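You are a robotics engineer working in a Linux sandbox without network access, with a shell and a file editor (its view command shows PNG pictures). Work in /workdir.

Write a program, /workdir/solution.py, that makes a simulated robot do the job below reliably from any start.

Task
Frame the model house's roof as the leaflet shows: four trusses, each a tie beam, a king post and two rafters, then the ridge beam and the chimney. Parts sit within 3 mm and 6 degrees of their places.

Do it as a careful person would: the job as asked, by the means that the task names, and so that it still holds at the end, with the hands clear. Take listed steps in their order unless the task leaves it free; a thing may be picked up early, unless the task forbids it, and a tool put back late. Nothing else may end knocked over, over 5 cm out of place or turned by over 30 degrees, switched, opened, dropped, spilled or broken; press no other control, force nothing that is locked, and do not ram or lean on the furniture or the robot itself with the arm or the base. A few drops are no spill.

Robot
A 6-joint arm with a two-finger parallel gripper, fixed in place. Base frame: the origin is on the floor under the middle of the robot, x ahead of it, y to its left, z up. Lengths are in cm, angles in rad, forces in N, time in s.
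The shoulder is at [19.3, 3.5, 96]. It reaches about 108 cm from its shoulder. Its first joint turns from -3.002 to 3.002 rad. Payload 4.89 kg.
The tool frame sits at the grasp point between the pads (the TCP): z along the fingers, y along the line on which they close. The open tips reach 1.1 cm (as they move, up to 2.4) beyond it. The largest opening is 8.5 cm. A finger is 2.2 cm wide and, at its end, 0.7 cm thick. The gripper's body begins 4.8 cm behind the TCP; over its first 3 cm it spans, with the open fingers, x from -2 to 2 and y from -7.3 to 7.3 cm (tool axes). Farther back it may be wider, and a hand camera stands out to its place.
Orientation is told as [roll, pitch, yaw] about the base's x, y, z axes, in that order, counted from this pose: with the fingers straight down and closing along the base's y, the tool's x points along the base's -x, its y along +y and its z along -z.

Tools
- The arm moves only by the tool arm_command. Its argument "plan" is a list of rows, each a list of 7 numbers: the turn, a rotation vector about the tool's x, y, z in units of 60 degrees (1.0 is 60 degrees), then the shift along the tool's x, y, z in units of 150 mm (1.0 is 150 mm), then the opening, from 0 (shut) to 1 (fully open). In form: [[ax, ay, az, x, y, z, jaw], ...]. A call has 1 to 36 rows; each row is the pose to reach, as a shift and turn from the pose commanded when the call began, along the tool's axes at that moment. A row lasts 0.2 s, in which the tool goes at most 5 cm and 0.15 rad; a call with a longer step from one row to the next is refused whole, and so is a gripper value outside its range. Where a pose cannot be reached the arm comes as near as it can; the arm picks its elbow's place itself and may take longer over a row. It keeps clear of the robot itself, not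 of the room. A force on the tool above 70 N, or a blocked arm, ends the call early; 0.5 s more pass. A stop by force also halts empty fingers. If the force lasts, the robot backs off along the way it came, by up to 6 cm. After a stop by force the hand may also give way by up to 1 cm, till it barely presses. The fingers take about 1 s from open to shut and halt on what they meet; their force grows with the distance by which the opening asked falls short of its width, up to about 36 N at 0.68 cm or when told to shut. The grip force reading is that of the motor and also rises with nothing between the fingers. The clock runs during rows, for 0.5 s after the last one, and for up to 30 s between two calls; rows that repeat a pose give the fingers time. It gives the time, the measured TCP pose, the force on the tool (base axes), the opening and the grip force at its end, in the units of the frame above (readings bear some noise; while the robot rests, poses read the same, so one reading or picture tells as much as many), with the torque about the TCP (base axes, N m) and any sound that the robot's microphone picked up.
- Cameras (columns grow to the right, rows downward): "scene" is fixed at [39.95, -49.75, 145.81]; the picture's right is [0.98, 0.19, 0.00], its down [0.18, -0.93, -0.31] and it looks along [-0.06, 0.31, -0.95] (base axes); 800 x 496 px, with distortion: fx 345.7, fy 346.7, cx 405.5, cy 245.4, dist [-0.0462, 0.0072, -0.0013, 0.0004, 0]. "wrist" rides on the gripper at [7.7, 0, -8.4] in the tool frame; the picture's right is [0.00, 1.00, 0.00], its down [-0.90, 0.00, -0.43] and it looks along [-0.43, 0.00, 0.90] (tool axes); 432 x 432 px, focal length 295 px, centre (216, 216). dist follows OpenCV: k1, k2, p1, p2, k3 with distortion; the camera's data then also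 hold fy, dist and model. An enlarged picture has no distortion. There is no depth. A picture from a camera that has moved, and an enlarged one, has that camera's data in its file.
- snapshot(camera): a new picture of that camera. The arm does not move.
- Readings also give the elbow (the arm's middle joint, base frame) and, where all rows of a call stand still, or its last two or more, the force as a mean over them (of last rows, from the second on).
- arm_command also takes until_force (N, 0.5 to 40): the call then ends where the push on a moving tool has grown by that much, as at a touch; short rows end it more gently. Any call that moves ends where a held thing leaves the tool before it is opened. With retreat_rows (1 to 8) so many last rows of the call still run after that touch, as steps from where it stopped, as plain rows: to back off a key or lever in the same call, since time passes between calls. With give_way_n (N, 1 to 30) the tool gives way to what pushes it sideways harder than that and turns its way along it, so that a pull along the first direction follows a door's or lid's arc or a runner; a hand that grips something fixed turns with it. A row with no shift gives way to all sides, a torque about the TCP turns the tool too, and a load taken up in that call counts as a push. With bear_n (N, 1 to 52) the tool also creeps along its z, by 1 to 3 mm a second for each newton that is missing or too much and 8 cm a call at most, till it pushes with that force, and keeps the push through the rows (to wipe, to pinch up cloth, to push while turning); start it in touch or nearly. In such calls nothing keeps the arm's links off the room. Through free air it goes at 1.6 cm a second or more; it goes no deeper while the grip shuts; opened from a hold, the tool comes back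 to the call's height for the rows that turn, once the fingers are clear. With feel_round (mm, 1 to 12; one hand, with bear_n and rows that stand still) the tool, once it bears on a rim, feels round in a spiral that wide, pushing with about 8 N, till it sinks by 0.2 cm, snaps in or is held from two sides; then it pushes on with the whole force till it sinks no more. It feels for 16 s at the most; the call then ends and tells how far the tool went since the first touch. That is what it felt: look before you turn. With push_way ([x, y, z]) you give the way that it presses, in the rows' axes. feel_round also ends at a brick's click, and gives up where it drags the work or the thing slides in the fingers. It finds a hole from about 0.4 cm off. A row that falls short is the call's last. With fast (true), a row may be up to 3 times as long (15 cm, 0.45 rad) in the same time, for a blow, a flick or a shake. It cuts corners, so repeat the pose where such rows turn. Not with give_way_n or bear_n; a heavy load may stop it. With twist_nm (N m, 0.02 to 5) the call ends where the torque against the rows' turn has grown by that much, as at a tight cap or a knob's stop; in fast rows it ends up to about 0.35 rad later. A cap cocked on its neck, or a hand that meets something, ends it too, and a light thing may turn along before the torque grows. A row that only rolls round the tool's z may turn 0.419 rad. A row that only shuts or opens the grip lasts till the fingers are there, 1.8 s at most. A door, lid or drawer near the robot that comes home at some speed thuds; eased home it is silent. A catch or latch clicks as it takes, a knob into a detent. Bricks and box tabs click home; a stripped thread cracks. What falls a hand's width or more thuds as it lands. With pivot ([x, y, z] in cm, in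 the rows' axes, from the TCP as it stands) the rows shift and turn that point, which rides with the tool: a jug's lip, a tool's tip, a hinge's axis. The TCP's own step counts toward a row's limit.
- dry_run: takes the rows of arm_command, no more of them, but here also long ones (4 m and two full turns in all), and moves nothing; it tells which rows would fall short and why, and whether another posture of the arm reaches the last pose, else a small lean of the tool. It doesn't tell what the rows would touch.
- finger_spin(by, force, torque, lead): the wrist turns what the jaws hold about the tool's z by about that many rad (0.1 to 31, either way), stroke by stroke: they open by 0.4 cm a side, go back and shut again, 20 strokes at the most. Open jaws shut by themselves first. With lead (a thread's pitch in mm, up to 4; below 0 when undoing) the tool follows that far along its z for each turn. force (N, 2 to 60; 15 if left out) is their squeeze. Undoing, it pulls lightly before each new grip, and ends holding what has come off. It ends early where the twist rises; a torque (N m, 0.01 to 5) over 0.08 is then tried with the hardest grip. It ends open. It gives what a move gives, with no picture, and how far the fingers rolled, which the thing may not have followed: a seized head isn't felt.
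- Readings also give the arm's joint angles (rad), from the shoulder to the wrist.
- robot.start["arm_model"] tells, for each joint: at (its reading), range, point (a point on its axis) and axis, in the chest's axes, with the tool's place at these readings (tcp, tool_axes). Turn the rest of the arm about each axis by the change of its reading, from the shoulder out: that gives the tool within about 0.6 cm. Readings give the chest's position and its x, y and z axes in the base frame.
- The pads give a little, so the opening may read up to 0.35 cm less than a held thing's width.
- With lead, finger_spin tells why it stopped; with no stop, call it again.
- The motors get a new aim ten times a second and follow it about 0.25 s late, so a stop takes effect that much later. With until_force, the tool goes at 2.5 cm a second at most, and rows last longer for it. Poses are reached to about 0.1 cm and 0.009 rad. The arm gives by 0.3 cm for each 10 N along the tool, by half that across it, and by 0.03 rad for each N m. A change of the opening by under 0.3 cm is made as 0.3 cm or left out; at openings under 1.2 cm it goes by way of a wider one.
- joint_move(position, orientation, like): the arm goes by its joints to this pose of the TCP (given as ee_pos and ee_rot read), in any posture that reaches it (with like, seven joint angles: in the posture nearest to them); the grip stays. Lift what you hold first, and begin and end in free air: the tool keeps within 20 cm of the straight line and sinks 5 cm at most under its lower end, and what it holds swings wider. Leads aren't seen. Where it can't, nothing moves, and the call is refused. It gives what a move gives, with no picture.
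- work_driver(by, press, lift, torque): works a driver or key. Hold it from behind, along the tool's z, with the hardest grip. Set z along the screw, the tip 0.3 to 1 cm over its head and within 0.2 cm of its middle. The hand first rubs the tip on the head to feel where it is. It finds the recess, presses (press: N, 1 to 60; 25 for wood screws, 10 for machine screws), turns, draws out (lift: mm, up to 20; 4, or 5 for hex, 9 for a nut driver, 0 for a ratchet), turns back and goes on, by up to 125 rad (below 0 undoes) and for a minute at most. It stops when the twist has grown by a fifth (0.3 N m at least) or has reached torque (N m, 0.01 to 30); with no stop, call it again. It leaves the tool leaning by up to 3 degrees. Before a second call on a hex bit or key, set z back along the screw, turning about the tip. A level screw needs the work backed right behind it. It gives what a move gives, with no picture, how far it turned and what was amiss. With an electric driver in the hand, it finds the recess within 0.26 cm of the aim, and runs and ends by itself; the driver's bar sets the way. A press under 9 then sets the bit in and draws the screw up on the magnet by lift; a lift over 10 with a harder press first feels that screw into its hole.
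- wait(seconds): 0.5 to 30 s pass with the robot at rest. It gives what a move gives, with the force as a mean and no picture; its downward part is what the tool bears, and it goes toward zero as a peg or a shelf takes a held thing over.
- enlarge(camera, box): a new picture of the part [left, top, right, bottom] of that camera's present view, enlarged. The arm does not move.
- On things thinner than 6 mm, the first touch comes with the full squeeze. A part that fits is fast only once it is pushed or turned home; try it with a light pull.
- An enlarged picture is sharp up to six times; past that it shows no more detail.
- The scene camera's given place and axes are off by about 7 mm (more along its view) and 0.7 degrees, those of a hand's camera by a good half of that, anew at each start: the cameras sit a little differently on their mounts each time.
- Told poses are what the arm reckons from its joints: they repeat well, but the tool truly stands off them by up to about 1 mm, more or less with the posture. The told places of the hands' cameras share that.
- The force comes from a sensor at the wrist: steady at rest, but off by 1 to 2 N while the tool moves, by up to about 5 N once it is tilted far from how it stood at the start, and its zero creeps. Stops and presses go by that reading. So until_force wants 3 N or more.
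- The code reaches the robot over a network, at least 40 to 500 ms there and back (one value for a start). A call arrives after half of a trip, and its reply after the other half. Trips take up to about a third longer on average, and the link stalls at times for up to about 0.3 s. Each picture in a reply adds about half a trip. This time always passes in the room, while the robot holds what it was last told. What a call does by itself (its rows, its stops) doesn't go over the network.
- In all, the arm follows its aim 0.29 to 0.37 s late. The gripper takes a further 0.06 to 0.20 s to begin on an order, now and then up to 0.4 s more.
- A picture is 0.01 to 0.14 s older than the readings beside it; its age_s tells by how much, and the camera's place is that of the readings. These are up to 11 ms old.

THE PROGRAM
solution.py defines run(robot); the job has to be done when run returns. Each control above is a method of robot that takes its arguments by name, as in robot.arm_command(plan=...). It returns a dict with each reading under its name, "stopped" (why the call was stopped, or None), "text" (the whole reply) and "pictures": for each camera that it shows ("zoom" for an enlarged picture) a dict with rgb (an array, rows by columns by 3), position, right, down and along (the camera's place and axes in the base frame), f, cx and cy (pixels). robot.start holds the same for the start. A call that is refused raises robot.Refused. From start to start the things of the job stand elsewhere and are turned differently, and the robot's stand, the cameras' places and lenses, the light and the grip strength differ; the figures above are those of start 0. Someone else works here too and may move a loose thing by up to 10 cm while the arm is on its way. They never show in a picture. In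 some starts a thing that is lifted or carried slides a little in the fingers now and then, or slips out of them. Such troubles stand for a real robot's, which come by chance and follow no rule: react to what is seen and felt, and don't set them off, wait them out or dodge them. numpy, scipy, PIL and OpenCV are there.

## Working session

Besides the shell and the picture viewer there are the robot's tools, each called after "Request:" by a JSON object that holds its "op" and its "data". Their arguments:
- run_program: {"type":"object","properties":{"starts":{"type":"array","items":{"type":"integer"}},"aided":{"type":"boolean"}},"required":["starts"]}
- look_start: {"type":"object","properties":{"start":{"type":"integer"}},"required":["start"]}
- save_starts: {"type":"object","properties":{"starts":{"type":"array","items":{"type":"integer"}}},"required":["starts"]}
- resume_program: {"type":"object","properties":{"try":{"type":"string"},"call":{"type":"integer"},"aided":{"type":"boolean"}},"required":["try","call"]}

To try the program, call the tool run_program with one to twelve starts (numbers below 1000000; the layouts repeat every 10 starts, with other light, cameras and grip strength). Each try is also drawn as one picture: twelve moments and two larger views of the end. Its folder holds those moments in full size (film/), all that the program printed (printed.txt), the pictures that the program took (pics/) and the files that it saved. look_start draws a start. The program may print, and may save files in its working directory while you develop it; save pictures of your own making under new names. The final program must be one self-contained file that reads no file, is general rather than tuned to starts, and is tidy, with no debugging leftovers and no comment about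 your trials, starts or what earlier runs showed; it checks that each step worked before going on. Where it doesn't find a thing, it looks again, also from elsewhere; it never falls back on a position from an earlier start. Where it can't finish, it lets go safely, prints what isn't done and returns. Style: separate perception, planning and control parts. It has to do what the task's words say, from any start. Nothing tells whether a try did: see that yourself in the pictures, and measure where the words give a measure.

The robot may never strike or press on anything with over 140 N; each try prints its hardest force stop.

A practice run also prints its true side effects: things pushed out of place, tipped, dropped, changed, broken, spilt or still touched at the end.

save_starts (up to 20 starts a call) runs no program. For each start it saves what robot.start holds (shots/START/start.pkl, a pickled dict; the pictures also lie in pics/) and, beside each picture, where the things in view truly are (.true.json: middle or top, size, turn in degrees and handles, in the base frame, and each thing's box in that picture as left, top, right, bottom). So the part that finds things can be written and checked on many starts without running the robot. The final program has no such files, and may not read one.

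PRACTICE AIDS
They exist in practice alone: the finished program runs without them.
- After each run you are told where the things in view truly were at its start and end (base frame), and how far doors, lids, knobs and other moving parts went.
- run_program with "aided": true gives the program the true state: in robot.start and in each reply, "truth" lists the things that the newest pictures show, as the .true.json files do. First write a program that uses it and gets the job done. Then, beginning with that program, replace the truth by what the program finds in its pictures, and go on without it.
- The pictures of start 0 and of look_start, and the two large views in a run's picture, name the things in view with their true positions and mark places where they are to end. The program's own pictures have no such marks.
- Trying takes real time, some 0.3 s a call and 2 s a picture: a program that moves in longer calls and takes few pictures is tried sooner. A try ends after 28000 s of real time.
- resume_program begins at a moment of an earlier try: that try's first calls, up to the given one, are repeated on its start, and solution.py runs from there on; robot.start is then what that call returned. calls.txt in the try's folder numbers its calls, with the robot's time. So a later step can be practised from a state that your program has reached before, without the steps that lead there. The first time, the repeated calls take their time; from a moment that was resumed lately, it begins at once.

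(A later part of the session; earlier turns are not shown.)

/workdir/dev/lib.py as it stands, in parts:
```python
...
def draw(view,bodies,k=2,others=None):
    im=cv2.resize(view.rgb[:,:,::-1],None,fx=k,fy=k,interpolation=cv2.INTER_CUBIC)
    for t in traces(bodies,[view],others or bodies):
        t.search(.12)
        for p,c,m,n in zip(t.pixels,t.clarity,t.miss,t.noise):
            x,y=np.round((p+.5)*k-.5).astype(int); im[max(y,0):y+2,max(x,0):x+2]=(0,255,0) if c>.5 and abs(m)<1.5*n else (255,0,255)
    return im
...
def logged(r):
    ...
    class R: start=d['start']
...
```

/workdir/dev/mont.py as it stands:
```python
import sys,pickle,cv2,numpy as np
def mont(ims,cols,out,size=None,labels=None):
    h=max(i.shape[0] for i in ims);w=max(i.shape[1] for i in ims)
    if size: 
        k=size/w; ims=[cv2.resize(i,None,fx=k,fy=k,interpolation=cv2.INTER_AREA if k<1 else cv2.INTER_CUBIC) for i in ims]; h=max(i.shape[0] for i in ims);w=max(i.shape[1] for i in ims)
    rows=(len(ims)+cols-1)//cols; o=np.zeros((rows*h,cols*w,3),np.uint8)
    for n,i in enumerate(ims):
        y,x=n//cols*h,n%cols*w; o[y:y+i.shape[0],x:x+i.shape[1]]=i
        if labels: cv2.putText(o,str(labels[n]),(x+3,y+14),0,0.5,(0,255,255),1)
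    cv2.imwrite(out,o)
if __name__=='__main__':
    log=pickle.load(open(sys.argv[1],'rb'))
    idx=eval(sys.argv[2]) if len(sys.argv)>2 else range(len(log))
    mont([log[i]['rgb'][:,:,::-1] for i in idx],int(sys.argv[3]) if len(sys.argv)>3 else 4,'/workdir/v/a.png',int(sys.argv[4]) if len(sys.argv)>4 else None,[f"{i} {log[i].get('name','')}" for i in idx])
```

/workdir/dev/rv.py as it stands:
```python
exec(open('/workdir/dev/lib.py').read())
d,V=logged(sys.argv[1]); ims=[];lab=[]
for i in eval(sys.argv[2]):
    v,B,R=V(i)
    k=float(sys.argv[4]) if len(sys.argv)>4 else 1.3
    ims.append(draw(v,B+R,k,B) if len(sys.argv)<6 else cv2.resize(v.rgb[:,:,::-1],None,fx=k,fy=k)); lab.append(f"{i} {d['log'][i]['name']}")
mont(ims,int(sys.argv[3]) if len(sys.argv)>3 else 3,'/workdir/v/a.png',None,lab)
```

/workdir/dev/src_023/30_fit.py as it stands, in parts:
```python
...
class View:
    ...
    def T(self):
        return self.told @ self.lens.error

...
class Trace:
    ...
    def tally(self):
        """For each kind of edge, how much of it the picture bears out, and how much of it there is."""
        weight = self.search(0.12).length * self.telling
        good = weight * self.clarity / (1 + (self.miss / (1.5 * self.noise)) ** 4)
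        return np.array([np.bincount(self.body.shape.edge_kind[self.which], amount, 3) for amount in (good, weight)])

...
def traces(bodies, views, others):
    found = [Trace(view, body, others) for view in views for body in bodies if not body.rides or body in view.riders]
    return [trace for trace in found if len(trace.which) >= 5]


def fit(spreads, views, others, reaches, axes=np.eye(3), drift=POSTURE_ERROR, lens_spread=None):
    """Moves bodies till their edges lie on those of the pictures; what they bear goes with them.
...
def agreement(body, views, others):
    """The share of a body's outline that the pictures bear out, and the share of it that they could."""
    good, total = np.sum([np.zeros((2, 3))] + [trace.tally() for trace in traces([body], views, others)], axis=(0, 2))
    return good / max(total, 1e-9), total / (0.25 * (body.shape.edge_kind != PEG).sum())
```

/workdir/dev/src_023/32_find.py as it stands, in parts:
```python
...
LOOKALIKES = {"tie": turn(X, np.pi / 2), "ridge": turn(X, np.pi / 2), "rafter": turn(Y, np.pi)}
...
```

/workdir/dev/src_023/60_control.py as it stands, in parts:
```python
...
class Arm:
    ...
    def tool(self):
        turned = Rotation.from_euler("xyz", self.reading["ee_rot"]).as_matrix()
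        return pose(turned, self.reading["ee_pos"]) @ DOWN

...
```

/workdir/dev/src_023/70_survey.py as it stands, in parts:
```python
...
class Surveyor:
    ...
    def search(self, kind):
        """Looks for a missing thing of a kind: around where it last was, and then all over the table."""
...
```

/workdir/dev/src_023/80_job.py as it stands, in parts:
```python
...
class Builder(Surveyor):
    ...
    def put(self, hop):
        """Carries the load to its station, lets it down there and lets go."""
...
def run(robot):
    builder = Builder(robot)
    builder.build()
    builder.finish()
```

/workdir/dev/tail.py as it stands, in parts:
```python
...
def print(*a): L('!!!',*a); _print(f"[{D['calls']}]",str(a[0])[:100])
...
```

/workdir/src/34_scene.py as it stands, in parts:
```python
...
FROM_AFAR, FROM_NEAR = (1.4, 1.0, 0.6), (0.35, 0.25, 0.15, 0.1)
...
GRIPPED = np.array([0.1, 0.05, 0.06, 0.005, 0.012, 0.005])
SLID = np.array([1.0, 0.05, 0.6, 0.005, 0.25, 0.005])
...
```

```bash
cd /workdir && for s in "58 375 420" "58 445 470" "58 585 606" "59 335 460" "62 455 514"; do set -- $s; echo "== $1"; dev/lg 023_start$1 $2 $3 220 | grep -v "grip\|checkpoint" | cut -c1-220; done
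```

```text
== 58
[375] press True twist 0.03 dF [0.1 0. 4.7] short [0.06 0.04 0.17]
[376] sight pic 121 load 0.96 slid [0.01 -0.] 0.0 holder 0.99 [-0.01 0.02] off [-0.05 0.07 -0.01] [-0.2 -0.1 -0.1]
[379] follow pic 122 rafter True 0.96 False [72.6 13.94 78.66][-10.7 -88. 10.] moved [-0.01 -0.05 0.12][-1.1 0.1 0.3]
[379] route rafter [72.6 13.9 78.7] 4.8 [(1.4, 3.0, 'house', 'lean 60 camz 0.87')] 0.2s
[379] TAKE rafter [72.6 13.94 78.66][-10.7 -88. 10.] tip [-1.2 0. -0.6] lean 28 camz -0.47
[382] follow pic 123 rafter True 0.92 False [72.71 14.04 78.74][-13. -87.8 12.2] moved [0.09 0.1 -0.1][-0. 0.2 0.1]
[385] PUT rafter 3 on the chimney's side
[387] sight pic 124 load 0.97 slid [-0.07 -0.02] -0.6 house 0.84 [-0.02 -0.04] off [-0.39 0.05 9.63] [0.1 0.7 0.]
[390] sight pic 125 load 0.96 slid [0.01 -0.01] 0.1 house 0.90 [0.03 0.03] off [-0.04 -0.04 1.73] [-0.1 0.1 0.1]
[391] press True twist 0.02 dF [0. -1.3 3.8] short [-0.02 -0.06 0.1]
[392] press False twist 0.08 dF [0.4 1.5 -4.] short [0.02 -0.06 0.68]
[393] sight pic 126 load 0.87 slid [0.23 -0.13] -8.1 house 0.87 [0.02 0.03] off [0.07 -0.02 0.79] [0. 7.8 0.]
[395] sight pic 127 load 0.97 slid [0.01 -0.01] 0.2 house 0.88 [0. -0.02] off [-0.1 -0.05 2.83] [0. 7.6 0.2]
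[395] !!! Trying again: the hand has no room to put the rafter down.
[395] route rafter [60.1 -11.4 86.] 8.0 [(1.4, 0.0, 'holder', 'lean 22 camz -0.37'), (1.4, 3.0, 'house', 'lean 60 camz 0.87')] 0.2s
[395] PUT holder
[398] sight pic 128 load 0.94 slid [-0.02 0.04] -0.3 holder 0.94 [-0.11 -0.06] off [-0.04 -0.02 5.] [0.2 -0.1 0.1]
[401] sight pic 129 load 0.93 slid [0.02 -0.01] 0.2 holder 0.93 [-0.01 -0.01] off [0.05 0.06 2.49] [0.1 0.1 0.3]
[403] press True twist 0.08 dF [0.1 -0.5 0.2] short [0.05 -0.03 0.1]
[404] press True twist 0.04 dF [-0.6 -0.4 3.9] short [-0. 0.02 0.22]
[405] sight pic 130 load 0.94 slid [-0.04 -0.01] 0.2 holder 0.97 [0. 0.] off [0.02 0. 0.05] [0.2 0.3 0.2]
[408] follow pic 131 rafter True 0.95 False [70.77 11.95 78.8][3.7 -87.6 -93.6] moved [0.02 -0.01 0.1][-0. 0.2 0.]
[408] route rafter [70.8 12. 78.8] 5.2 [(1.4, 3.0, 'house', 'lean 30 camz 0.50')] 0.1s
[408] TAKE rafter [70.77 11.95 78.8][3.7 -87.6 -93.6] tip [-0.7 0. -1.] lean 58 camz -0.84
[411] follow pic 132 rafter True 0.89 False [70.78 11.92 78.86][0.9 -87.3 -90.9] moved [0.06 0.01 -0.03][-0.1 0.4 0.1]
[414] PUT rafter 3 on the chimney's side
[416] sight pic 133 load 0.93 slid [0.01 0.02] -1.5 house 0.78 [-0.06 -0.04] off [-0.37 -0.09 9.6] [-0.1 1.6 0.2]
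[419] sight pic 134 load 0.98 slid [-0. -0.] -0.2 house 0.79 [-0.02 0.03] off [0.08 -0.04 1.73] [0.2 0.3 0.1]
== 58
[445] press False twist 0.14 dF [-0.5 0.6 0.1] short [0.04 -0.02 0.19]
[446] sight pic 142 load 0.97 slid [0. -0.] 0.0 holder 0.97 [0. 0.01] off [0. 0.04 -0.01] [-0. 0.1 -0.2]
[449] follow pic 143 rafter True 0.97 False [72.59 13.89 78.67][-9.8 -88. 8.9] moved [-0.01 -0.04 0.13][-0.7 0.1 0.4]
[449] route rafter [72.6 13.9 78.7] 4.8 [(1.4, 3.0, 'house', 'lean 60 camz 0.87')] 0.2s
[449] TAKE rafter [72.59 13.89 78.67][-9.8 -88. 8.9] tip [-1.2 0. -0.6] lean 28 camz -0.47
[452] follow pic 144 rafter True 0.92 False [72.69 14.01 78.77][-10.3 -87.9 9.6] moved [0.1 0.13 -0.1][0.2 0.1 0.]
[455] PUT rafter 4 on the chimney's side
[457] sight pic 145 load 0.96 slid [-0.08 0.02] -0.6 house 0.80 [0. -0.] off [-0.37 -0.01 9.56] [0.3 0.6 -0.2]
[460] sight pic 146 load 0.96 slid [0.01 -0.] 0.2 house 0.89 [0.03 0.01] off [-0.03 -0.07 1.73] [0.2 -0.2 0.2]
[462] press True twist 0.08 dF [0.9 -2.3 3.4] short [-0.04 -0.06 0.17]
[463] press False twist 0.17 dF [-0.5 2.5 -3.2] short [0.01 -0.05 0.68]
[464] sight pic 147 load 0.88 slid [0.16 -0.1] -7.9 house 0.87 [0.01 0.02] off [0.08 -0.03 0.7] [0. 7.3 0.1]
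[466] sight pic 148 load 0.97 slid [0.01 -0.01] 0.1 house 0.85 [-0. -0.01] off [-0.03 -0.03 2.75] [-0.2 7.6 -0.]
[466] !!! Trying again: the hand has no room to put the rafter down.
[466] route rafter [66.2 -11.4 85.9] 8.4 [(1.4, 0.0, 'holder', 'lean 22 camz -0.37'), (1.4, 3.0, 'house', 'lean 30 camz 0.50')] 0.3s
[466] PUT holder
[469] sight pic 149 load 0.85 slid [0.15 0.26] -1.4 holder 0.88 [-0.09 -0.04] off [-0.12 -0.05 4.72] [0.3 -1.1 -0.2]
== 58
[587] PUT rafter 2 on the far side
[589] sight pic 185 load 0.94 slid [-0.03 -0.08] -0.6 house 0.83 [0.01 -0.04] off [0.45 -0.02 9.66] [0.1 -0.6 -0.1]
[592] sight pic 186 load 0.94 slid [-0. 0.01] -0.1 house 0.86 [-0.01 -0.] off [0.04 -0.03 1.69] [-0.1 -0.2 0.3]
[593] press True twist 0.02 dF [-0.1 1.5 4.7] short [-0.04 0.05 0.16]
[594] press False twist 0.17 dF [-0.1 -2.9 -5.2] short [0. 0.06 0.71]
[595] sight pic 187 load 0.88 slid [0.17 -0.08] -6.6 house 0.80 [0.01 -0.] off [-0.13 0. 0.73] [-0. -6.3 0.]
[597] sight pic 188 load 0.98 slid [0. -0.] -0.2 house 0.82 [-0.01 0.] off [-0.08 0. 2.79] [-0. -6.5 -0.2]
[599] sight pic 189 load 0.96 slid [0. -0.] -0.0 house 0.86 [0.01 -0.01] off [0. -0.03 1.7] [0.1 -0.5 -0.]
[600] press True twist 0.05 dF [0.3 1.9 3.7] short [-0.02 0.06 0.11]
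[601] press False twist 0.05 dF [-0.2 -2.3 -3.3] short [0.04 0.02 0.67]
[602] sight pic 190 load 0.87 slid [0.31 -0.13] -6.4 house 0.88 [-0.02 0.] off [-0.06 0.02 0.84] [-0.3 -6. -0.1]
[604] sight pic 191 load 0.95 slid [0.01 -0.02] -0.1 house 0.84 [-0. 0.] off [-0.04 -0.02 2.93] [0.1 -6.6 0.]
[604] !!! Trying again: the hand has no room to put the rafter down.
[604] route rafter [54.1 -22.5 86.1] 4.2 [(1.4, 0.0, 'house', 'lean 74 camz 0.96')] 0.1s
[604] PUT rafter 4 on the far side
[606] sight pic 192 load 0.96 slid [0.01 -0.01] -0.4 house 0.71 [-0. -0.06] off [0.49 0.02 12.7] [-0. -0.4 -0.2]
== 59
[335] sight pic 111 load 1.00 slid [0. -0.] -0.0 holder 0.95 [0. -0.02] off [-0.04 -0.02 2.52] [0.1 0.2 -0.1]
[336] press False twist 0.03 dF [0. 0.5 0.9] short [-0.05 -0.01 0.32]
[338] sight pic 112 load 1.00 slid [0. -0.] 0.0 holder 0.95 [-0.02 -0.02] off [-0.02 -0.02 3.26] [-0.1 -0. 0.1]
[340] sight pic 113 load 1.00 slid [0. -0.] 0.0 holder 0.97 [0.03 0.02] off [-0. -0.02 2.54] [-0.1 0. 0.2]
[341] press False twist 0.02 dF [-0.6 0.3 1.4] short [0.01 -0.03 0.31]
[343] press True twist 0.01 dF [0.1 -0.2 0.3] short [0.03 0.05 0.01]
[344] press True twist 0.17 dF [0.4 0.7 1.] short [0.05 -0.04 0.06]
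[345] sight pic 114 load 1.00 slid [0. -0.] 0.0 holder 0.95 [-0.05 0.] off [0.01 0.11 -0.12] [0.1 0.1 -0.5]
[348] follow pic 115 rafter True 0.94 False [38.76 86.93 78.39][-10.8 -88.4 -124.3] moved [0.02 -0.12 -0.02][0.3 -0.1 0.6]
[348] route rafter [38.8 86.9 78.4] 9.4 [(1.6, 3.2, 'holder', 'lean 30 camz 0.50'), (1.4, 3.0, 'house', 'lean 45 camz 0.71')] 0.3s
[348] TAKE rafter [38.76 86.93 78.39][-10.8 -88.4 -124.3] tip [3.3 -0.2 -1.8] lean 30 camz 0.50
[350] follow pic 116 rafter True 0.97 False [38.89 86.83 78.51][-7. -88.3 -128.2] moved [0.13 0.16 0.03][-0. 0.1 -0.1]
[353] PUT holder
[357] tell_apart 0.04 load FLIPPED
[357] sight pic 117 load 0.89 slid [-4.1 7.06] 0.0 holder 0.99 [0.06 0.03] off [0.11 0.01 4.96] [15.2 179.3 0.5]
[357] !!! Trying again: the hand has no room to put the rafter down.
[357] route rafter [38.9 89.4 83.7] inf [] 2.5s
[357] route rafter [38.9 89.4 83.7] 18.7 [(1.6, 0.0, 'house', 'lean 30 camz 0.49'), (1.4, 3.0, None, 'lean 56 camz 0.83'), (1.4, 3.0, 'house', 'lean 30 camz 0.50')] 4.3s
[357] PUT house
[360] sight pic 118 load 0.97 slid [-0.01 -0.] -0.1 house 0.97 [0.05 -0.03] off [-0.03 -0.04 15.03] [-0.1 -0.2 0.]
[363] sight pic 119 load 0.97 slid [0.01 -0.] -0.1 house 0.97 [0.02 0.01] off [-0.03 -0.04 2.52] [-0.1 -0.3 0.1]
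[365] press False twist 0.03 dF [0.2 1.3 0.5] short [0.06 0.01 0.3]
[367] sight pic 120 load 0.97 slid [0. -0.01] 0.0 house 0.96 [0. 0.03] off [-0. 0. 3.3] [0.2 0.2 0.1]
[369] sight pic 121 load 0.97 slid [0.01 -0.01] -0.0 house 0.97 [-0.02 -0.02] off [0.01 0.03 2.51] [-0.1 -0.2 -0.4]
[370] press False twist 0.00 dF [0.7 0.4 1.] short [0.03 0.03 0.33]
[372] press False twist 0.01 dF [0.3 -0.4 1.5] short [0.01 -0.02 0.33]
[374] press False twist 0.05 dF [0.2 -0.2 1.] short [-0.02 0.06 0.37]
[376] sight pic 122 load 0.97 slid [-0. 0.] 0.0 house 0.96 [-0. -0.02] off [-0.03 -0.09 3.26] [-0.4 0.2 0.1]
[378] sight pic 123 load 0.97 slid [0.01 -0.] -0.0 house 0.96 [0.02 0.02] off [-0.03 -0.02 2.46] [-0. -0.1 0.1]
[380] press False twist 0.02 dF [0.7 0.8 1.8] short [-0. -0.01 0.34]
[382] press False twist 0.03 dF [0.2 1. 0.9] short [0.03 -0.01 0.3]
[384] press False twist 0.00 dF [-0.3 -0.4 1.4] short [-0.06 -0.04 0.35]
[386] press False twist 0.08 dF [0. 1.2 1.] short [-0. 0. 0.35]
[388] sight pic 124 load 0.98 slid [0. -0.] -0.0 house 0.97 [-0.02 0.01] off [-0.19 -0.02 3.27] [-0.1 -0.2 0.]
[390] sight pic 125 load 0.97 slid [0. -0.] 0.1 house 0.97 [0.01 0.01] off [-0.09 0.02 2.5] [0.2 0.4 -0.]
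[392] press False twist 0.06 dF [0. 0.2 0.6] short [0.02 0.02 0.35]
[394] press False twist 0.09 dF [-0.1 -0.5 0.5] short [0.01 -0.02 0.37]
[396] press False twist 0.06 dF [0.5 -0.1 1.3] short [-0. -0.03 0.39]
[398] press False twist 0.03 dF [-0.4 0.2 1.2] short [0.03 -0.01 0.38]
[400] sight pic 126 load 0.98 slid [0. -0.] 0.0 house 0.98 [0. -0.01] off [-0.21 0.11 3.3] [-0.1 -0.2 -0.1]
[402] sight pic 127 load 0.97 slid [-0. -0.] 0.0 house 0.96 [0. -0.03] off [0.05 0.04 2.47] [-0.1 -0.1 -0.1]
[404] press False twist 0.02 dF [-0.4 -0.2 1.1] short [0. 0.02 0.36]
[406] press False twist 0.04 dF [0.1 0.1 0.5] short [0.05 -0.06 0.39]
[408] press False twist 0.04 dF [-0.2 -0.4 1.] short [-0.05 -0.01 0.38]
[410] press False twist 0.12 dF [0.2 -0.2 0.7] short [-0.02 0.01 0.37]
[412] sight pic 128 load 0.99 slid [0.01 0.] -0.0 house 0.95 [-0.01 0.03] off [-0.56 -0.07 3.27] [0.2 -0.4 -0.]
[412] !!! Trying again: the rafter does not go into its place.
[412] route rafter [42.6 62.1 83.1] inf [] 2.5s
[412] route rafter [42.6 62.1 83.1] 22.2 [(1.6, 0.0, 'holder', 'lean 30 camz 0.50'), (1.4, 3.0, 'house', 'lean 0 camz 0.00'), (1.4, 3.0, None, 'lean 56 camz 0.83'), (1.4, 3.0, 'house', 'lean 30 camz 0.50')] 5.3s
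[412] PUT holder
[415] sight pic 129 load 0.98 slid [-0. -0.] 0.0 holder 0.99 [-0.08 -0.01] off [-0.12 -0. 5.04] [0.1 0.3 -0.1]
[418] sight pic 130 load 0.97 slid [0. -0.] 0.0 holder 0.99 [-0.01 0.01] off [0.02 0. 2.58] [0.1 0.3 -0.]
[419] press True twist 0.06 dF [0.6 -0.1 0.1] short [0.05 -0.03 0.01]
[420] press True twist 0.08 dF [-0.4 -0.9 2.4] short [-0.05 -0.03 0.1]
[421] sight pic 131 load 0.99 slid [0. -0.] 0.0 holder 0.99 [-0.01 0.07] off [-0.02 0.02 -0.1] [-0.1 -0.1 -0.3]
[424] follow pic 132 rafter True 0.77 False [38.72 86.64 78.39][-176.7 85.2 47.7] moved [-0.06 0.04 -0.16][0.5 0. -0.4]
[424] route rafter [38.7 86.6 78.4] inf [] 2.5s
[424] route rafter [26.8 94.4 75.2] inf [] 0.1s
[424] route rafter [59. 80.2 74.6] inf [] 0.0s
[424] route rafter [48.6 91. 74.6] inf [] 0.0s
[424] route rafter [14. 91.3 74.9] inf [] 0.1s
[424] route rafter [38.7 86.6 78.4] 19.6 [(1.4, 3.0, 'house', 'lean 0 camz 0.00'), (1.4, 3.0, None, 'lean 56 camz 0.83'), (1.4, 3.0, 'house', 'lean 30 camz 0.50')] 4.2s
[424] TAKE rafter [38.72 86.64 78.39][-176.7 85.2 47.7] tip [-2.6 0. 1.8] lean 5 camz -0.08
[426] follow pic 133 rafter True 0.91 False [38.66 86.57 78.77][22.8 89. -112.2] moved [-0.39 0. 0.06][-0.7 -5.7 0.7]
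[426] !!! Trying again: a rafter lies otherwise than thought.
[430] tell_apart 0.01 
[430] examine pic 135 rafter True 0.86 False [38.86 86.74 78.69][170.5 88.9 35.8] moved [0.07 0.03 -0.26][-0.3 2. -0.2]
[430] route rafter [38.9 86.7 78.7] inf [] 2.2s
[430] route rafter [26.8 94.4 75.2] inf [] 0.1s
[430] route rafter [59. 80.2 74.6] inf [] 0.0s
[430] route rafter [48.6 91. 74.6] inf [] 0.1s
[430] route rafter [14. 91.3 74.9] inf [] 0.1s
[430] route rafter [38.9 86.7 78.7] 20.0 [(1.4, 3.0, 'house', 'lean 15 camz 0.26'), (1.4, 2.2, None, 'lean 56 camz 0.83'), (1.4, 3.0, 'house', 'lean 30 camz 0.50')] 5.2s
[430] TAKE rafter [38.86 86.74 78.69][170.5 88.9 35.8] tip [-0.2 0. 0.] lean 16 camz 0.28
[433] follow pic 136 rafter True 0.95 False [38.83 86.75 78.73][177.5 88.6 43.] moved [-0.04 -0.03 0.01][-0.2 0.3 -0.1]
[436] PUT house
[438] tell_apart -0.01 load 
[438] sight pic 137 load 0.91 slid [0.01 0.1] -0.0 house 0.85 [-0.12 0.03] off [0.25 -0.01 14.96] [0.1 0.1 0.1]
[441] sight pic 138 load 0.82 slid [-0.02 0.02] 0.0 house 0.95 [-0. -0.01] off [-0.01 0.03 2.48] [0.1 0.1 0.1]
[442] press True twist 0.09 dF [0.2 0.5 -1.7] short [0. 0.01 -0.02]
[443] press False twist 0.04 dF [0.8 0.2 0.9] short [0.1 0.02 0.28]
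[444] sight pic 139 load 0.93 slid [-0. 0.02] -0.0 house 0.95 [0. -0.01] off [0.06 0.1 0.05] [0. 0.1 0.]
[447] follow pic 140 rafter True 0.83 False [42.71 64.48 79.78][179.8 86.8 -40.5] moved [-0.06 -0.05 -0.16][0.1 -0.2 0.]
[447] route rafter [42.7 64.5 79.8] inf [] 3.7s
[447] route rafter [26.8 94.4 75.2] inf [] 0.1s
[447] route rafter [59. 80.2 74.6] inf [] 0.0s
[447] route rafter [48.6 91. 74.6] inf [] 0.1s
[447] route rafter [14. 91.3 74.9] inf [] 0.1s
[447] route rafter [42.7 64.5 79.8] 13.0 [(1.4, 2.2, None, 'lean 56 camz 0.83'), (1.4, 3.0, 'house', 'lean 30 camz 0.50')] 4.7s
[447] TAKE rafter [42.71 64.48 79.78][179.8 86.8 -40.5] tip [-3.8 0. 1.8] lean 63 camz -0.89
[450] follow pic 141 rafter True 0.84 False [42.87 64.38 79.82][-169.6 89. -30.2] moved [-0.03 -0.02 -0.19][0.3 -2.2 -0.2]
[453] PUT None
[456] tell_apart 0.10 load FLIPPED
[456] sight pic 142 load 0.85 slid [4.7 8.63] -179.1 off [0.05 -0.2 2.83] [-156.6 -86.6 0.1]
[456] !!! Trying again: the hand has no room to put the rafter down.
[456] route rafter [74. 40.3 77.9] 15.3 [(1.4, 0.0, 'house', 'lean 61 camz -0.87'), (1.4, 3.0, 'house', 'lean 60 camz -0.87')] 1.4s
[456] PUT house
[459] sight pic 143 load 0.95 slid [-0.03 0.05] -0.1 house 0.79 [0.15 0.01] off [-0.06 -0.05 14.91] [0. -0.1 -0.2]
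== 62
[455] tell_apart -0.05 load 
[455] sight pic 146 load 0.97 slid [-0.08 -0.02] 0.6 house 0.83 [-0.02 0.] off [0.09 -0.05 14.93] [1. -0.2 -0.1]
[458] sight pic 147 load 0.97 slid [-0.01 0.01] -0.1 house 0.87 [0. -0.06] off [0. -0.03 2.59] [0. 0.1 0.2]
[459] press True twist 0.11 dF [-0.4 -0.5 0.8] short [0.05 -0.02 0.06]
[460] press False twist 0.03 dF [-0.4 -0.2 0.5] short [0.12 -0. 0.18]
[461] sight pic 148 load 0.98 slid [-0.01 0.01] -0.1 house 0.83 [-0.01 -0.08] off [0.07 0.02 -0.05] [-0.1 0. 0.1]
[464] follow pic 149 rafter True 0.98 False [37.73 36.86 79.79][39.1 -89.7 -172.3] moved [-0.11 -0.07 0.08][0.8 -0.2 -0.1]
[464] route rafter [37.7 36.9 79.8] 9.5 [(1.4, 3.0, 'holder', 'lean 15 camz 0.26'), (1.4, 2.2, 'house', 'lean 30 camz 0.50')] 2.3s
[464] TAKE rafter [37.73 36.86 79.79][39.1 -89.7 -172.3] tip [-0.6 0. -0.1] lean 15 camz 0.25
[467] follow pic 150 rafter True 0.83 False [37.9 36.75 79.93][10.4 -89.5 -143.8] moved [0.14 0.2 0.03][-0.2 0.2 0.1]
[470] PUT holder
[473] tell_apart 0.10 load FLIPPED
[473] sight pic 151 load 0.96 slid [0.08 0.59] -179.7 holder 0.96 [-0.04 -0.] off [0.05 0.08 5.13] [4.4 179.5 0.5]
[473] !!! Trying again: the hand has no room to put the rafter down.
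[473] route rafter [30.8 79. 83.9] inf [] 4.1s
[473] route rafter [30.8 79. 83.9] 21.6 [(1.4, 0.0, 'house', 'lean 15 camz 0.25'), (1.4, 3.0, 'holder', 'lean 0 camz 0.00'), (1.4, 3.0, None, 'lean 56 camz 0.83'), (1.4, 3.0, 'house', 'lean 30 camz 0.50')] 9.5s
[473] PUT house
[475] sight pic 152 load 0.95 slid [0.01 -0.02] -0.1 house 0.85 [0.01 0.08] off [0. -0.05 15.03] [-0.1 0. 0.1]
[478] sight pic 153 load 0.95 slid [0. -0.] 0.1 house 0.95 [0.03 0.02] off [-0.03 0.01 2.59] [-0.1 0.1 -0.]
[479] press True twist 0.02 dF [0. -0.3 -0.3] short [0.01 0.02 0.03]
[480] press False twist 0.06 dF [0.2 0.8 0.6] short [0.02 0.02 0.23]
[481] sight pic 154 load 0.96 slid [0. 0.01] 0.1 house 0.93 [0. 0.01] off [0.02 -0.01 0.06] [-0.1 0.2 -0.1]
[484] follow pic 155 rafter True 0.73 False [37.69 36.62 79.9][-179. 86.7 47.] moved [-0.04 0.01 -0.06][-0. 0. -0.1]
[484] route rafter [37.7 36.6 79.9] inf [] 3.5s
[484] route rafter [42.9 67. 74.7] inf [] 0.1s
[484] route rafter [34.4 68.9 74.7] inf [] 0.1s
[484] route rafter [37.7 36.6 79.9] 16.1 [(1.4, 3.0, 'holder', 'lean 0 camz 0.00'), (1.4, 3.0, None, 'lean 56 camz 0.83'), (1.4, 3.0, 'house', 'lean 30 camz 0.50')] 9.2s
[484] TAKE rafter [37.69 36.62 79.9][-179. 86.7 47.] tip [0.4 0. 0.] lean 3 camz 0.06
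[487] follow pic 156 rafter True 0.83 False [37.72 36.67 79.82][-178.9 86.8 47.1] moved [0.09 -0.02 -0.05][0.1 -0.1 -0.]
[490] PUT holder
[494] sight pic 157 load 0.84 slid [-0.08 0.32] -1.3 holder 0.74 [0.01 0.01] off [-0.1 -0.02 4.69] [0. 1.3 0.1]
[497] sight pic 158 load 0.78 slid [0.01 0.01] -0.3 holder 0.98 [-0.02 0.] off [0. 0.04 2.53] [0. 0.2 -0.]
[498] press True twist 0.02 dF [0. -0.2 -0.2] short [-0.02 -0.04 0.01]
[499] press True twist 0.02 dF [-0.3 0.1 0.6] short [-0.01 0. 0.03]
[500] sight pic 159 load 0.87 slid [0.01 -0.02] 0.2 holder 0.98 [0.03 -0.01] off [-0.02 -0.04 -0.14] [-0. -0. -0.]
[503] follow pic 160 rafter True 0.83 False [28.1 76.27 78.53][179.3 82.5 43.9] moved [-0.07 0.02 -0.25][-0.2 2.2 -0.3]
[503] route rafter [28.1 76.3 78.5] inf [] 3.7s
[503] route rafter [42.9 67. 74.7] inf [] 2.7s
[503] route rafter [34.4 68.9 74.7] inf [] 2.6s
[503] route rafter [28.1 76.3 78.5] 13.1 [(1.4, 3.0, None, 'lean 56 camz 0.83'), (1.4, 3.0, 'house', 'lean 30 camz 0.50')] 4.2s
[503] TAKE rafter [28.1 76.27 78.53][179.3 82.5 43.9] tip [-3.8 0. 1.8] lean 67 camz -0.92
[506] follow pic 161 rafter True 0.89 False [28.24 76.38 78.6][177.1 87. 41.8] moved [-0.04 0.02 -0.19][-0.1 -4.4 0.1]
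[509] PUT None
[512] tell_apart 0.05 load FLIPPED
[512] sight pic 162 load 0.83 slid [4.62 8.74] -178.9 off [0.08 0.04 2.82] [38.8 174.8 -0.]
[512] !!! Trying again: the hand has no room to put the rafter down.
[512] route rafter [63.5 29.1 78.] 15.8 [(1.4, 0.0, 'holder', 'lean 61 camz -0.87'), (1.6, 3.2, 'holder', 'lean 30 camz 0.50'), (1.4, 2.2, 'house', 'lean 30 camz 0.50')] 2.6s
[512] PUT holder
```

```bash
cd /workdir && export OMP_NUM_THREADS=1 OPENBLAS_NUM_THREADS=1 && cat > dev/t3.py <<'E'
exec(open('/workdir/dev/lib.py').read())
rows=[[],[]]
for r,i in (('023_start59',117),('023_start62',151),('023_start62',162)):
    d,V=logged(r); v,B,R=V(i); T=R[-1].T
    for k,TT in enumerate((T,T@LOOKALIKES['rafter'])):
        R[-1].T=TT
        fit({R[-1]:GRIPPED},[v],B,(0.25,.15,.1),v.tool[:3,:3],drift=0)
        print(r,i,k,np.round(agreement(R[-1],[v],B),2),sum(t.tally() for t in traces([R[-1]],[v],B)).round(0).tolist(),end=' ')
        rows[k].append(draw(v,R,1,B))
        fit({R[-1]:SLID},[v],B,(.45,.45)+FROM_NEAR,v.tool[:3,:3])
        print(np.round(agreement(R[-1],[v],B),2))
cv2.imwrite('v/a.png',np.vstack([np.hstack(r) for r in rows]))
E
python3 dev/t3.py
```

```text
023_start59 117 0 [0.93 0.34] [[34.0, 0.0, 0.0], [36.0, 0.0, 0.0]] [0.91 0.35]
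023_start59 117 1 [0.89 0.33] [[32.0, 0.0, 0.0], [36.0, 0.0, 0.0]] [0.89 0.34]
023_start62 151 0 [0.93 0.69] [[58.0, 0.0, 10.0], [63.0, 0.0, 11.0]] [0.77 0.68]
023_start62 151 1 [0.95 0.54] [[44.0, 0.0, 10.0], [47.0, 0.0, 11.0]] [0.8  0.56]
023_start62 162 0 [0.94 1.11] [[86.0, 0.0, 25.0], [87.0, 0.0, 32.0]] [0.96 1.12]
023_start62 162 1 [0.77 1.13] [[87.0, 0.0, 6.0], [89.0, 0.0, 32.0]] [0.82 1.15]
```

View /workdir/v/a.png

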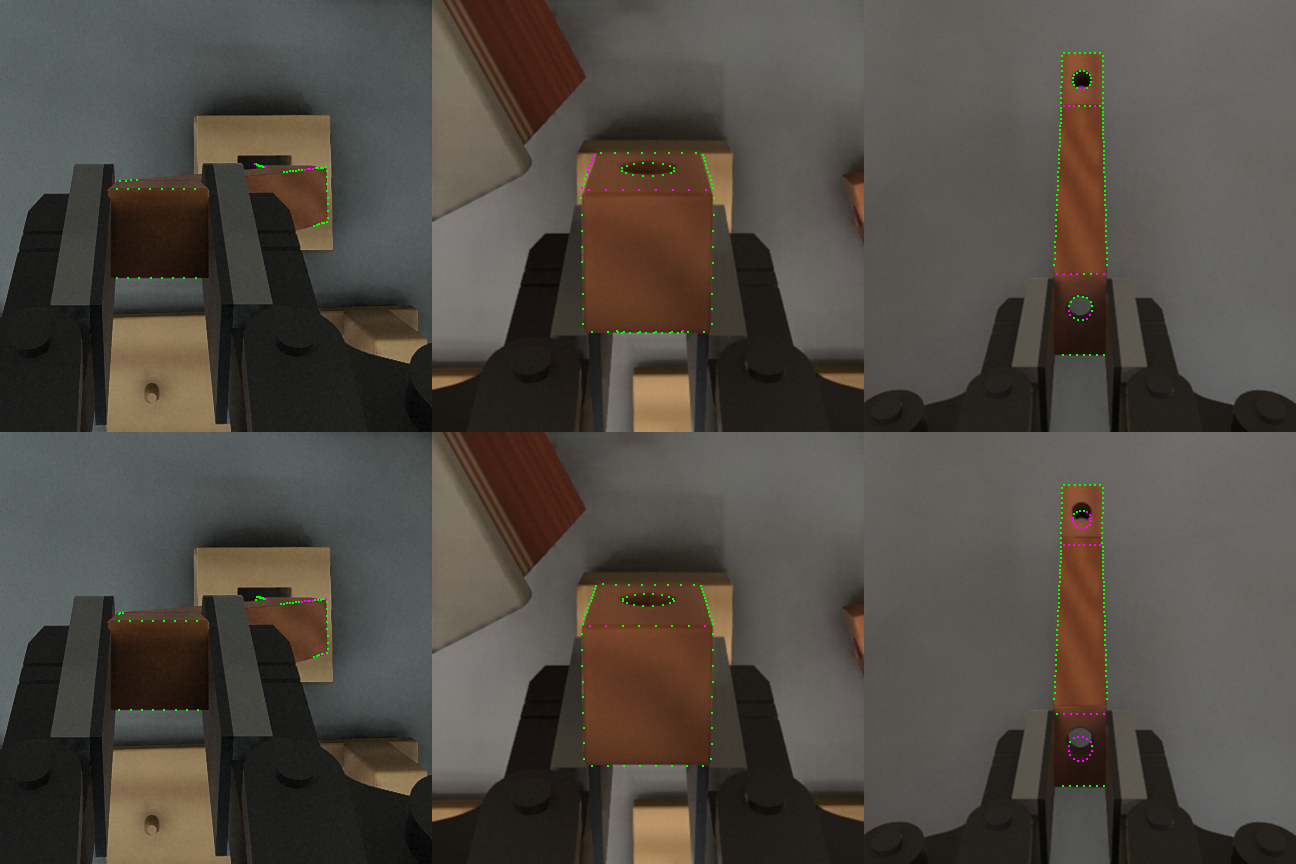

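```bash
cd /workdir && export OMP_NUM_THREADS=1 OPENBLAS_NUM_THREADS=1 && python3 dev/rv.py 023_start58 "(125,126,146,147,189,190)" 3 1; dev/lg 023_start58 604 640 200 | grep -v "grip\|checkp"
```

```text
[604] sight pic 191 load 0.95 slid [0.01 -0.02] -0.1 house 0.84 [-0. 0.] off [-0.04 -0.02 2.93] [0.1 -6.6 0.]
[604] !!! Trying again: the hand has no room to put the rafter down.
[604] route rafter [54.1 -22.5 86.1] 4.2 [(1.4, 0.0, 'house', 'lean 74 camz 0.96')] 0.1s
[604] PUT rafter 4 on the far side
[606] sight pic 192 load 0.96 slid [0.01 -0.01] -0.4 house 0.71 [-0. -0.06] off [0.49 0.02 12.7] [-0. -0.4 -0.2]
[609] sight pic 193 load 0.95 slid [0.01 -0.01] -0.0 house 0.87 [-0.01 0.09] off [0.08 -0.09 1.72] [0.1 0.2 0.1]
[611] press True twist 0.00 dF [0.2 -0.6 0.3] short [0.01 -0.01 -0.01]
[612] press True twist 0.24 dF [0.1 0.2 6.1] short [0.02 -0.02 0.17]
[613] sight pic 194 load 0.95 slid [0. 0.] 0.0 house 0.86 [0.09 0.02] off [-0.07 0.01 -0.04] [-0. 0.5 0.]
[616] follow pic 195 rafter True 0.95 False [66.13 -22.63 83.13][-0.3 0.5 -90.5] moved [-0.04 -0.05 -0.05][-0.3 0.2 -0.]
[616] ENTER rafter 4 on the far side True [-0.11 -0.02 -0.04][-0.3 0.6 -0.2]
[616] route rafter [77.4 -11.1 74.7] inf [] 0.1s
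[616] route rafter [90.6 18.2 74.7] inf [] 3.3s
[616] route rafter [77.4 -11.1 74.7] 17.2 [(1.35, 2.95, None, 'lean 0 camz -0.00'), (1.35, 2.15, 'holder', 'lean 53 camz 0.59'), (1.4, 3.0, 'house', 'lean 30 camz 0.50')] 4.1s
[616] route rafter [90.6 18.2 74.7] 16.9 [(1.35, 2.95, None, 'lean 0 camz -0.00'), (1.35, 2.15, 'holder', 'lean 65 camz 0.73'), (1.4, 3.0, 'house', 'lean 60 camz 0.86')] 5.3s
[616] TAKE rafter [90.63 18.16 74.66][90. -0. -91.4] tip [-0.1 0. -0.] lean 0 camz 0.00
[619] follow pic 196 rafter True 0.85 True [90.46 18.31 74.66][90. -0. -91.2] moved [-0.15 0. 0.17][-0. 0.1 -0.]
[622] PUT None
[624] !!! Trying again: a part slipped out of the fingers.
[624] DROP rafter [51.8 -44. 90.1] house frame [27. -5.2 16.1]
[631] detect rafter [([52.8, -43.8, 75.2], 0.9, False)] missing 0 0.5s
[635] examine pic 201 rafter True 0.95 True [52.82 -43.82 75.14][0. -25.8 -68.] moved [-0. 0.02 -0.08][-1.5 -0.1 0.8]
[635] route rafter [52.8 -43.8 75.1] 3.9 [(1.4, 3.0, 'house', 'lean 30 camz 0.50')] 0.2s
[635] TAKE rafter [52.82 -43.82 75.14][0. -25.8 -68.] tip [-0.4 0. -0.4] lean 4 camz 0.07
[637] follow pic 202 rafter True 0.96 True [52.81 -43.96 75.14][0. -25.8 -67.9] moved [0.12 -0.06 -0.06][0. -0. 0.1]
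[640] PUT rafter 2 on the far side
```

View /workdir/v/a.png

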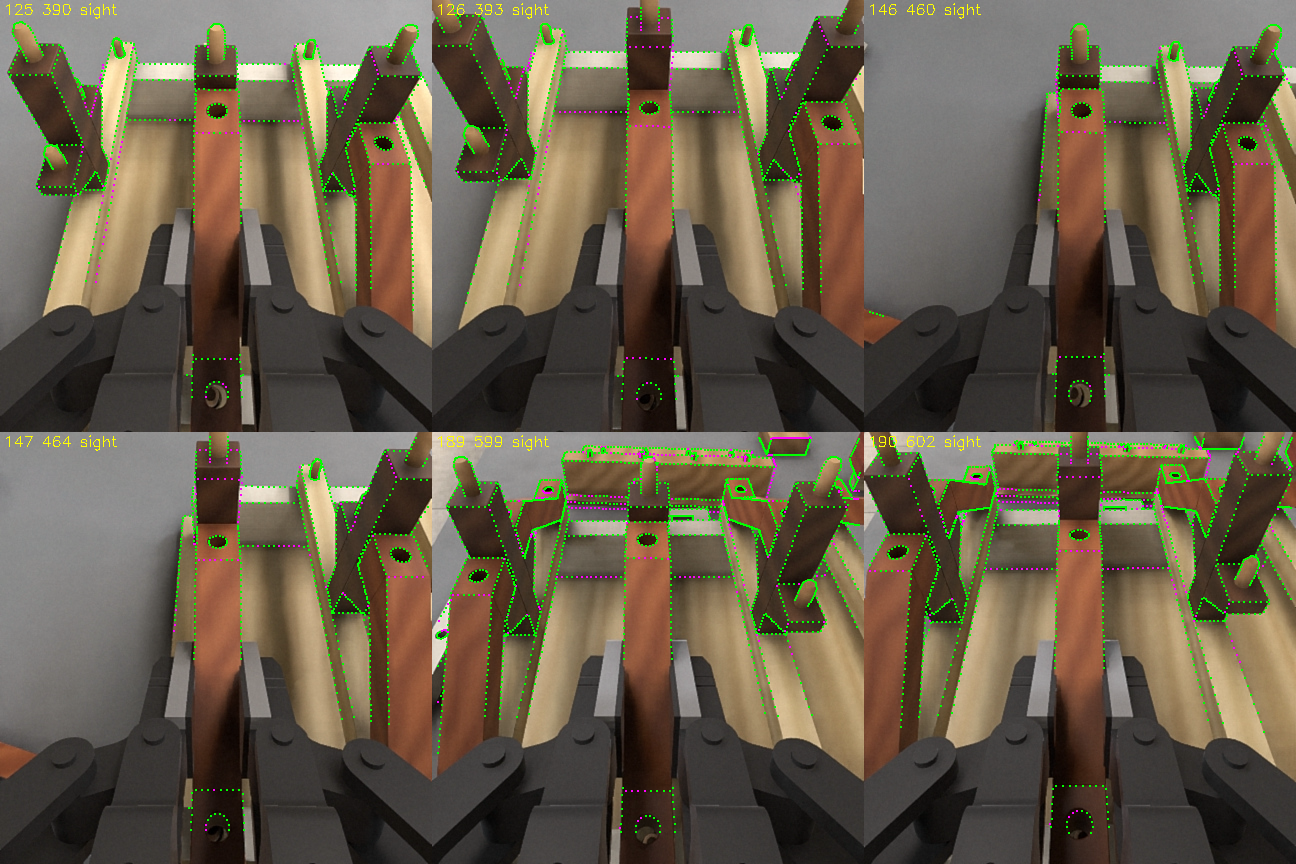

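```bash
cd /workdir && cat > dev/seat.py <<'E'
import re,glob,sys,collections,numpy as np
S=collections.defaultdict(list); F=collections.defaultdict(list)
vec=lambda s:np.array(list(map(float,s.split())))
for f in sorted(sum([glob.glob(f'/workdir/runs/{r}_start*/log.txt') for r in sys.argv[1:]],[])):
    L=open(f).read().split('\n'); put=None; run=f.split('/')[-2]
    for i,l in enumerate(L):
        m=re.search(r"route rafter .*\[\((\S+), \S+, 'house', 'lean (\d+) camz (\S+)'\)\]",l)
        if m: gr=(m[1],int(round(int(m[2])/15)*15)*(1 if float(m[3])>=0 else -1))
        m=re.search(r'PUT (.*)',l)
        if m: put=m[1]; P=[]; first=True
        m=re.search(r'press (\w+) twist (\S+) dF \[(.*?)\] short \[(.*?)\]',l)
        if m: P.append((m[1],float(m[2]),vec(m[3]),vec(m[4])))
        m=re.search(r'sight .*slid \[(.*?)\] (\S+) .* off +\[(.*?)\] \[(.*?)\]',l)
        if m and put and P and put not in('house','holder','None'):
            off=vec(m[3]); ok=len(P)>1 and off[2]<.25 and 'grip' in L[i+1]; k=put.split()[0]
            F[k,ok].append((P[0][2][2],P[0][3][2],P[0][1]))
            if k=='rafter' and first:
                sg=-1 if 'chimney' in put else 1
                S[gr].append((run[-2:],ok,sg*off[0],sg*off[1],off[2]))
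            P=[]; first=False
for k,v in sorted(F.items()):
    v=np.array(v); print(k,len(v),'dFz',np.percentile(v[:,0],(0,10,50,90,97,100)).round(1),'short',np.percentile(v[:,1],(0,50,90,100)).round(2),'twist',np.percentile(v[:,2],(50,90,100)).round(2))
for g,v in sorted(S.items()):
    ok=np.array([x[2:] for x in v if x[1]]).reshape(-1,3)
    print(g,len(ok),'/',len(v),'outward,side,z',ok.mean(0).round(3),ok.std(0).round(3),'failed in',[x[0] for x in v if not x[1]])
E
python3 dev/seat.py 019 020 021 023 2>&1 | grep -v Warn
```

```text
  print(g,len(ok),'/',len(v),'outward,side,z',ok.mean(0).round(3),ok.std(0).round(3),'failed in',[x[0] for x in v if not x[1]])
  ret = um.true_divide(
  ret = _var(a, axis=axis, dtype=dtype, out=out, ddof=ddof,
  arrmean = um.true_divide(arrmean, div, out=arrmean,
  ret = um.true_divide(
('chimney', False) 7 dFz [-0.3  0.   1.   1.6  1.7  1.8] short [-0.05  0.47  0.52  0.56] twist [0.03 0.17 0.28]
('chimney', True) 16 dFz [-0.8 -0.3  0.2  1.   6.3 10.4] short [-0.05  0.    0.03  0.48] twist [0.06 0.15 0.19]
('king', False) 24 dFz [-0.4  2.9  8.4 10.8 11.3 11.4] short [-0.01  0.45  0.47  0.51] twist [0.06 0.14 0.24]
('king', True) 112 dFz [-1.5 -0.5  0.1  0.6  0.9 10.7] short [-0.09 -0.01  0.04  0.47] twist [0.05 0.12 0.2 ]
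('rafter', False) 69 dFz [-2.  -0.2  1.3  8.   9.6 11.5] short [-0.16  0.17  1.83  2.86] twist [0.05 0.18 0.31]
('rafter', True) 183 dFz [-1.  -0.4  0.1  0.9  2.  11.7] short [-0.11  0.    0.06  0.21] twist [0.04 0.11 0.19]
('ridge', True) 16 dFz [-1.1 -0.7 -0.2  0.4  0.5  0.5] short [-0.04 -0.01  0.04  0.06] twist [0.04 0.08 0.11]
('tie', False) 32 dFz [-0.7  0.2  5.4 11.2 11.7 11.7] short [0.03 0.44 0.49 0.51] twist [0.15 0.25 0.36]
('tie', True) 115 dFz [-1.  -0.6  0.1  0.6  0.8  1.5] short [-0.09 -0.01  0.03  0.07] twist [0.04 0.1  0.18]
('1.35', -60) 2 / 2 outward,side,z [-0.03   0.05   0.035] [0.01  0.05  0.015] failed in []
('1.35', 60) 6 / 8 outward,side,z [ 0.037  0.015 -0.058] [0.055 0.035 0.024] failed in ['57', '57']
('1.35', 75) 5 / 9 outward,side,z [ 0.038 -0.034 -0.052] [0.025 0.052 0.024] failed in ['25', '25', '25', '62']
('1.4', -60) 1 / 1 outward,side,z [-0.12 -0.04  0.03] [0. 0. 0.] failed in []
('1.4', -15) 0 / 5 outward,side,z [nan nan nan] [nan nan nan] failed in ['17', '18', '18', '18', '53']
('1.4', 0) 23 / 23 outward,side,z [-0.01  -0.024  0.004] [0.029 0.033 0.029] failed in []
('1.4', 15) 3 / 3 outward,side,z [-0.003 -0.01  -0.077] [0.042 0.022 0.017] failed in []
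('1.4', 30) 31 / 33 outward,side,z [ 0.006  0.008 -0.054] [0.034 0.032 0.047] failed in ['t1', '54']
('1.4', 45) 8 / 8 outward,side,z [ 0.015  0.001 -0.024] [0.031 0.038 0.045] failed in []
('1.4', 60) 77 / 91 outward,side,z [ 0.011 -0.003  0.015] [0.033 0.032 0.033] failed in ['17', '17', 't9', 't9', 't9', 't9', 't9', '53', '53', '53', '53', '58', '58', '58']
('1.4', 75) 19 / 20 outward,side,z [ 0.018  0.006 -0.034] [0.031 0.027 0.023] failed in ['55']
```

```bash
cd /workdir && python3 dev/seat.py 023 2>&1 | grep "^(" ; dev/lg 023_start55 1370 1390 200 | grep -v "grip\|checkp"; python3 - <<'E'
import re,glob
for f in sorted(glob.glob('/workdir/runs/023_start*/log.txt')):
    L=open(f).read().split('\n'); out=[]; put=None
    for l in L:
        m=re.search(r'\[(\d+) .*PUT (.*)',l)
        if m: out.append([m[1],m[2],0])
        if ' press ' in l and out: out[-1][2]+=1
    print(f[-14:-8],[(a,b[:8],n) for a,b,n in out if n>(1 if b=='None' else 2) and not (f[-10:-8]=='55' and 560<int(a)<1310)])
E
```

```text
('chimney', False) 5 dFz [-0.3 -0.1  0.9  1.2  1.3  1.3] short [-0.05  0.07  0.48  0.49] twist [0.03 0.2  0.28]
('chimney', True) 9 dFz [-0.8 -0.2  0.3  2.6  8.1 10.4] short [-0.05  0.    0.12  0.48] twist [0.05 0.18 0.19]
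('king', False) 6 dFz [ 8.7  9.  10.4 11.3 11.4 11.4] short [0.39 0.46 0.46 0.47] twist [0.08 0.12 0.14]
('king', True) 36 dFz [-1.5 -0.5  0.   0.6  0.8 10.7] short [-0.09 -0.01  0.04  0.47] twist [0.04 0.14 0.2 ]
('rafter', False) 9 dFz [3.4 3.6 4.7 9.  9.4 9.6] short [0.1  0.18 0.24 0.24] twist [0.06 0.16 0.26]
('rafter', True) 72 dFz [-0.8 -0.4  0.1  0.8  2.1 11.7] short [-0.08 -0.01  0.06  0.21] twist [0.04 0.1  0.19]
('ridge', True) 9 dFz [-1.1 -0.6 -0.1  0.3  0.5  0.5] short [-0.04  0.    0.04  0.06] twist [0.06 0.09 0.11]
('tie', False) 1 dFz [0. 0. 0. 0. 0. 0.] short [0.03 0.03 0.03 0.03] twist [0.13 0.13 0.13]
('tie', True) 36 dFz [-0.8 -0.6  0.   0.6  0.8  1.1] short [-0.09 -0.    0.02  0.05] twist [0.04 0.1  0.17]
('1.35', -60) 1 / 1 outward,side,z [-0.02  0.    0.02] [0. 0. 0.] failed in []
('1.35', 60) 2 / 2 outward,side,z [ 0.06   0.035 -0.065] [0.03  0.015 0.025] failed in []
('1.35', 75) 3 / 4 outward,side,z [ 0.043 -0.007 -0.047] [0.026 0.049 0.017] failed in ['62']
('1.4', -60) 1 / 1 outward,side,z [-0.12 -0.04  0.03] [0. 0. 0.] failed in []
('1.4', 0) 7 / 7 outward,side,z [-0.027 -0.016 -0.   ] [0.029 0.044 0.018] failed in []
('1.4', 15) 1 / 1 outward,side,z [-0.06 -0.04 -0.07] [0. 0. 0.] failed in []
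('1.4', 30) 13 / 14 outward,side,z [-0.003  0.008 -0.077] [0.027 0.028 0.039] failed in ['54']
('1.4', 45) 6 / 6 outward,side,z [ 0.025  0.003 -0.03 ] [0.029 0.041 0.051] failed in []
('1.4', 60) 28 / 32 outward,side,z [ 0.005 -0.015  0.002] [0.042 0.022 0.033] failed in ['53', '58', '58', '58']
('1.4', 75) 7 / 8 outward,side,z [-0.003  0.001 -0.039] [0.031 0.024 0.016] failed in ['55']
[1372] follow pic 406 rafter True 0.92 False [51.19 53.29 80.02][68.9 -89.2 64.6] moved [0.2 -0.09 0.13][-0. -0.2 -0.6]
[1372] route rafter [51.2 53.3 80.] 5.5 [(1.4, 3.0, 'house', 'lean 75 camz 0.97')] 0.5s
[1372] TAKE rafter [51.19 53.29 80.02][68.9 -89.2 64.6] tip [0.7 0. -1.] lean 15 camz -0.25
[1375] follow pic 407 rafter True 0.97 False [51.01 53.17 80.][27.5 -89.4 106.4] moved [-0.03 0.21 -0.03][0.4 0.2 0.5]
[1378] PUT rafter 2 on the far side
[1380] sight pic 408 load 0.92 slid [-0.08 0.09] 0.3 house 0.80 [0.09 -0.01] off [0.26 -0.01 12.72] [-0.1 0. -0.3]
[1383] sight pic 409 load 0.94 slid [0.01 -0.01] 0.1 house 0.83 [-0. -0.03] off [0.06 0.02 1.78] [-0. 0. 0.]
[1384] press True twist 0.04 dF [-0.7 -0.3 4.7] short [0.04 0.01 0.19]
[1385] press False twist 0.02 dF [1.1 0.8 -4.9] short [0.02 0.01 0.77]
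[1386] sight pic 410 load 0.89 slid [0.23 0.02] -6.9 house 0.84 [-0.01 -0.] off [-0.14 0.02 0.6] [-0.1 -6.8 -0.1]
[1388] sight pic 411 load 0.95 slid [-0.01 0.01] 0.0 house 0.81 [0.01 0.02] off [-0.14 0.01 2.6] [-0. -6.8 0.]
[1388] !!! Trying again: the hand has no room to put the rafter down.
[1388] route rafter [62.5 36.8 85.8] 7.5 [(1.4, 0.0, 'holder', 'lean 9 camz -0.15'), (1.4, 3.0, 'house', 'lean 60 camz 0.86')] 0.2s
[1388] PUT holder
tart53 [('424', 'holder', 4), ('450', 'rafter 2', 3), ('549', 'holder', 6)]
tart54 [('243', 'rafter 1', 4), ('484', 'house', 8), ('601', 'holder', 3), ('671', 'chimney', 4)]
tart55 [('265', 'house', 4), ('377', 'holder', 3), ('477', 'holder', 10), ('541', 'holder', 5)]
tart57 []
tart58 [('173', 'king pos', 3), ('278', 'holder', 4), ('587', 'rafter 2', 4)]
tart59 [('151', 'king pos', 4), ('328', 'holder', 4), ('357', 'house', 16), ('568', 'holder', 3)]
tart60 [('48', 'tie beam', 4), ('205', 'king pos', 4), ('356', 'holder', 4), ('445', 'holder', 3)]
tart61 [('278', 'holder', 3), ('373', 'house', 3), ('466', 'holder', 3), ('564', 'holder', 3)]
tart62 [('169', 'king pos', 3), ('321', 'rafter 4', 4), ('375', 'holder', 3), ('530', 'holder', 3), ('586', 'house', 7), ('699', 'holder', 4), ('772', 'chimney', 4), ('802', 'chimney', 3)]
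tart66 [('523', 'house', 3)]
```

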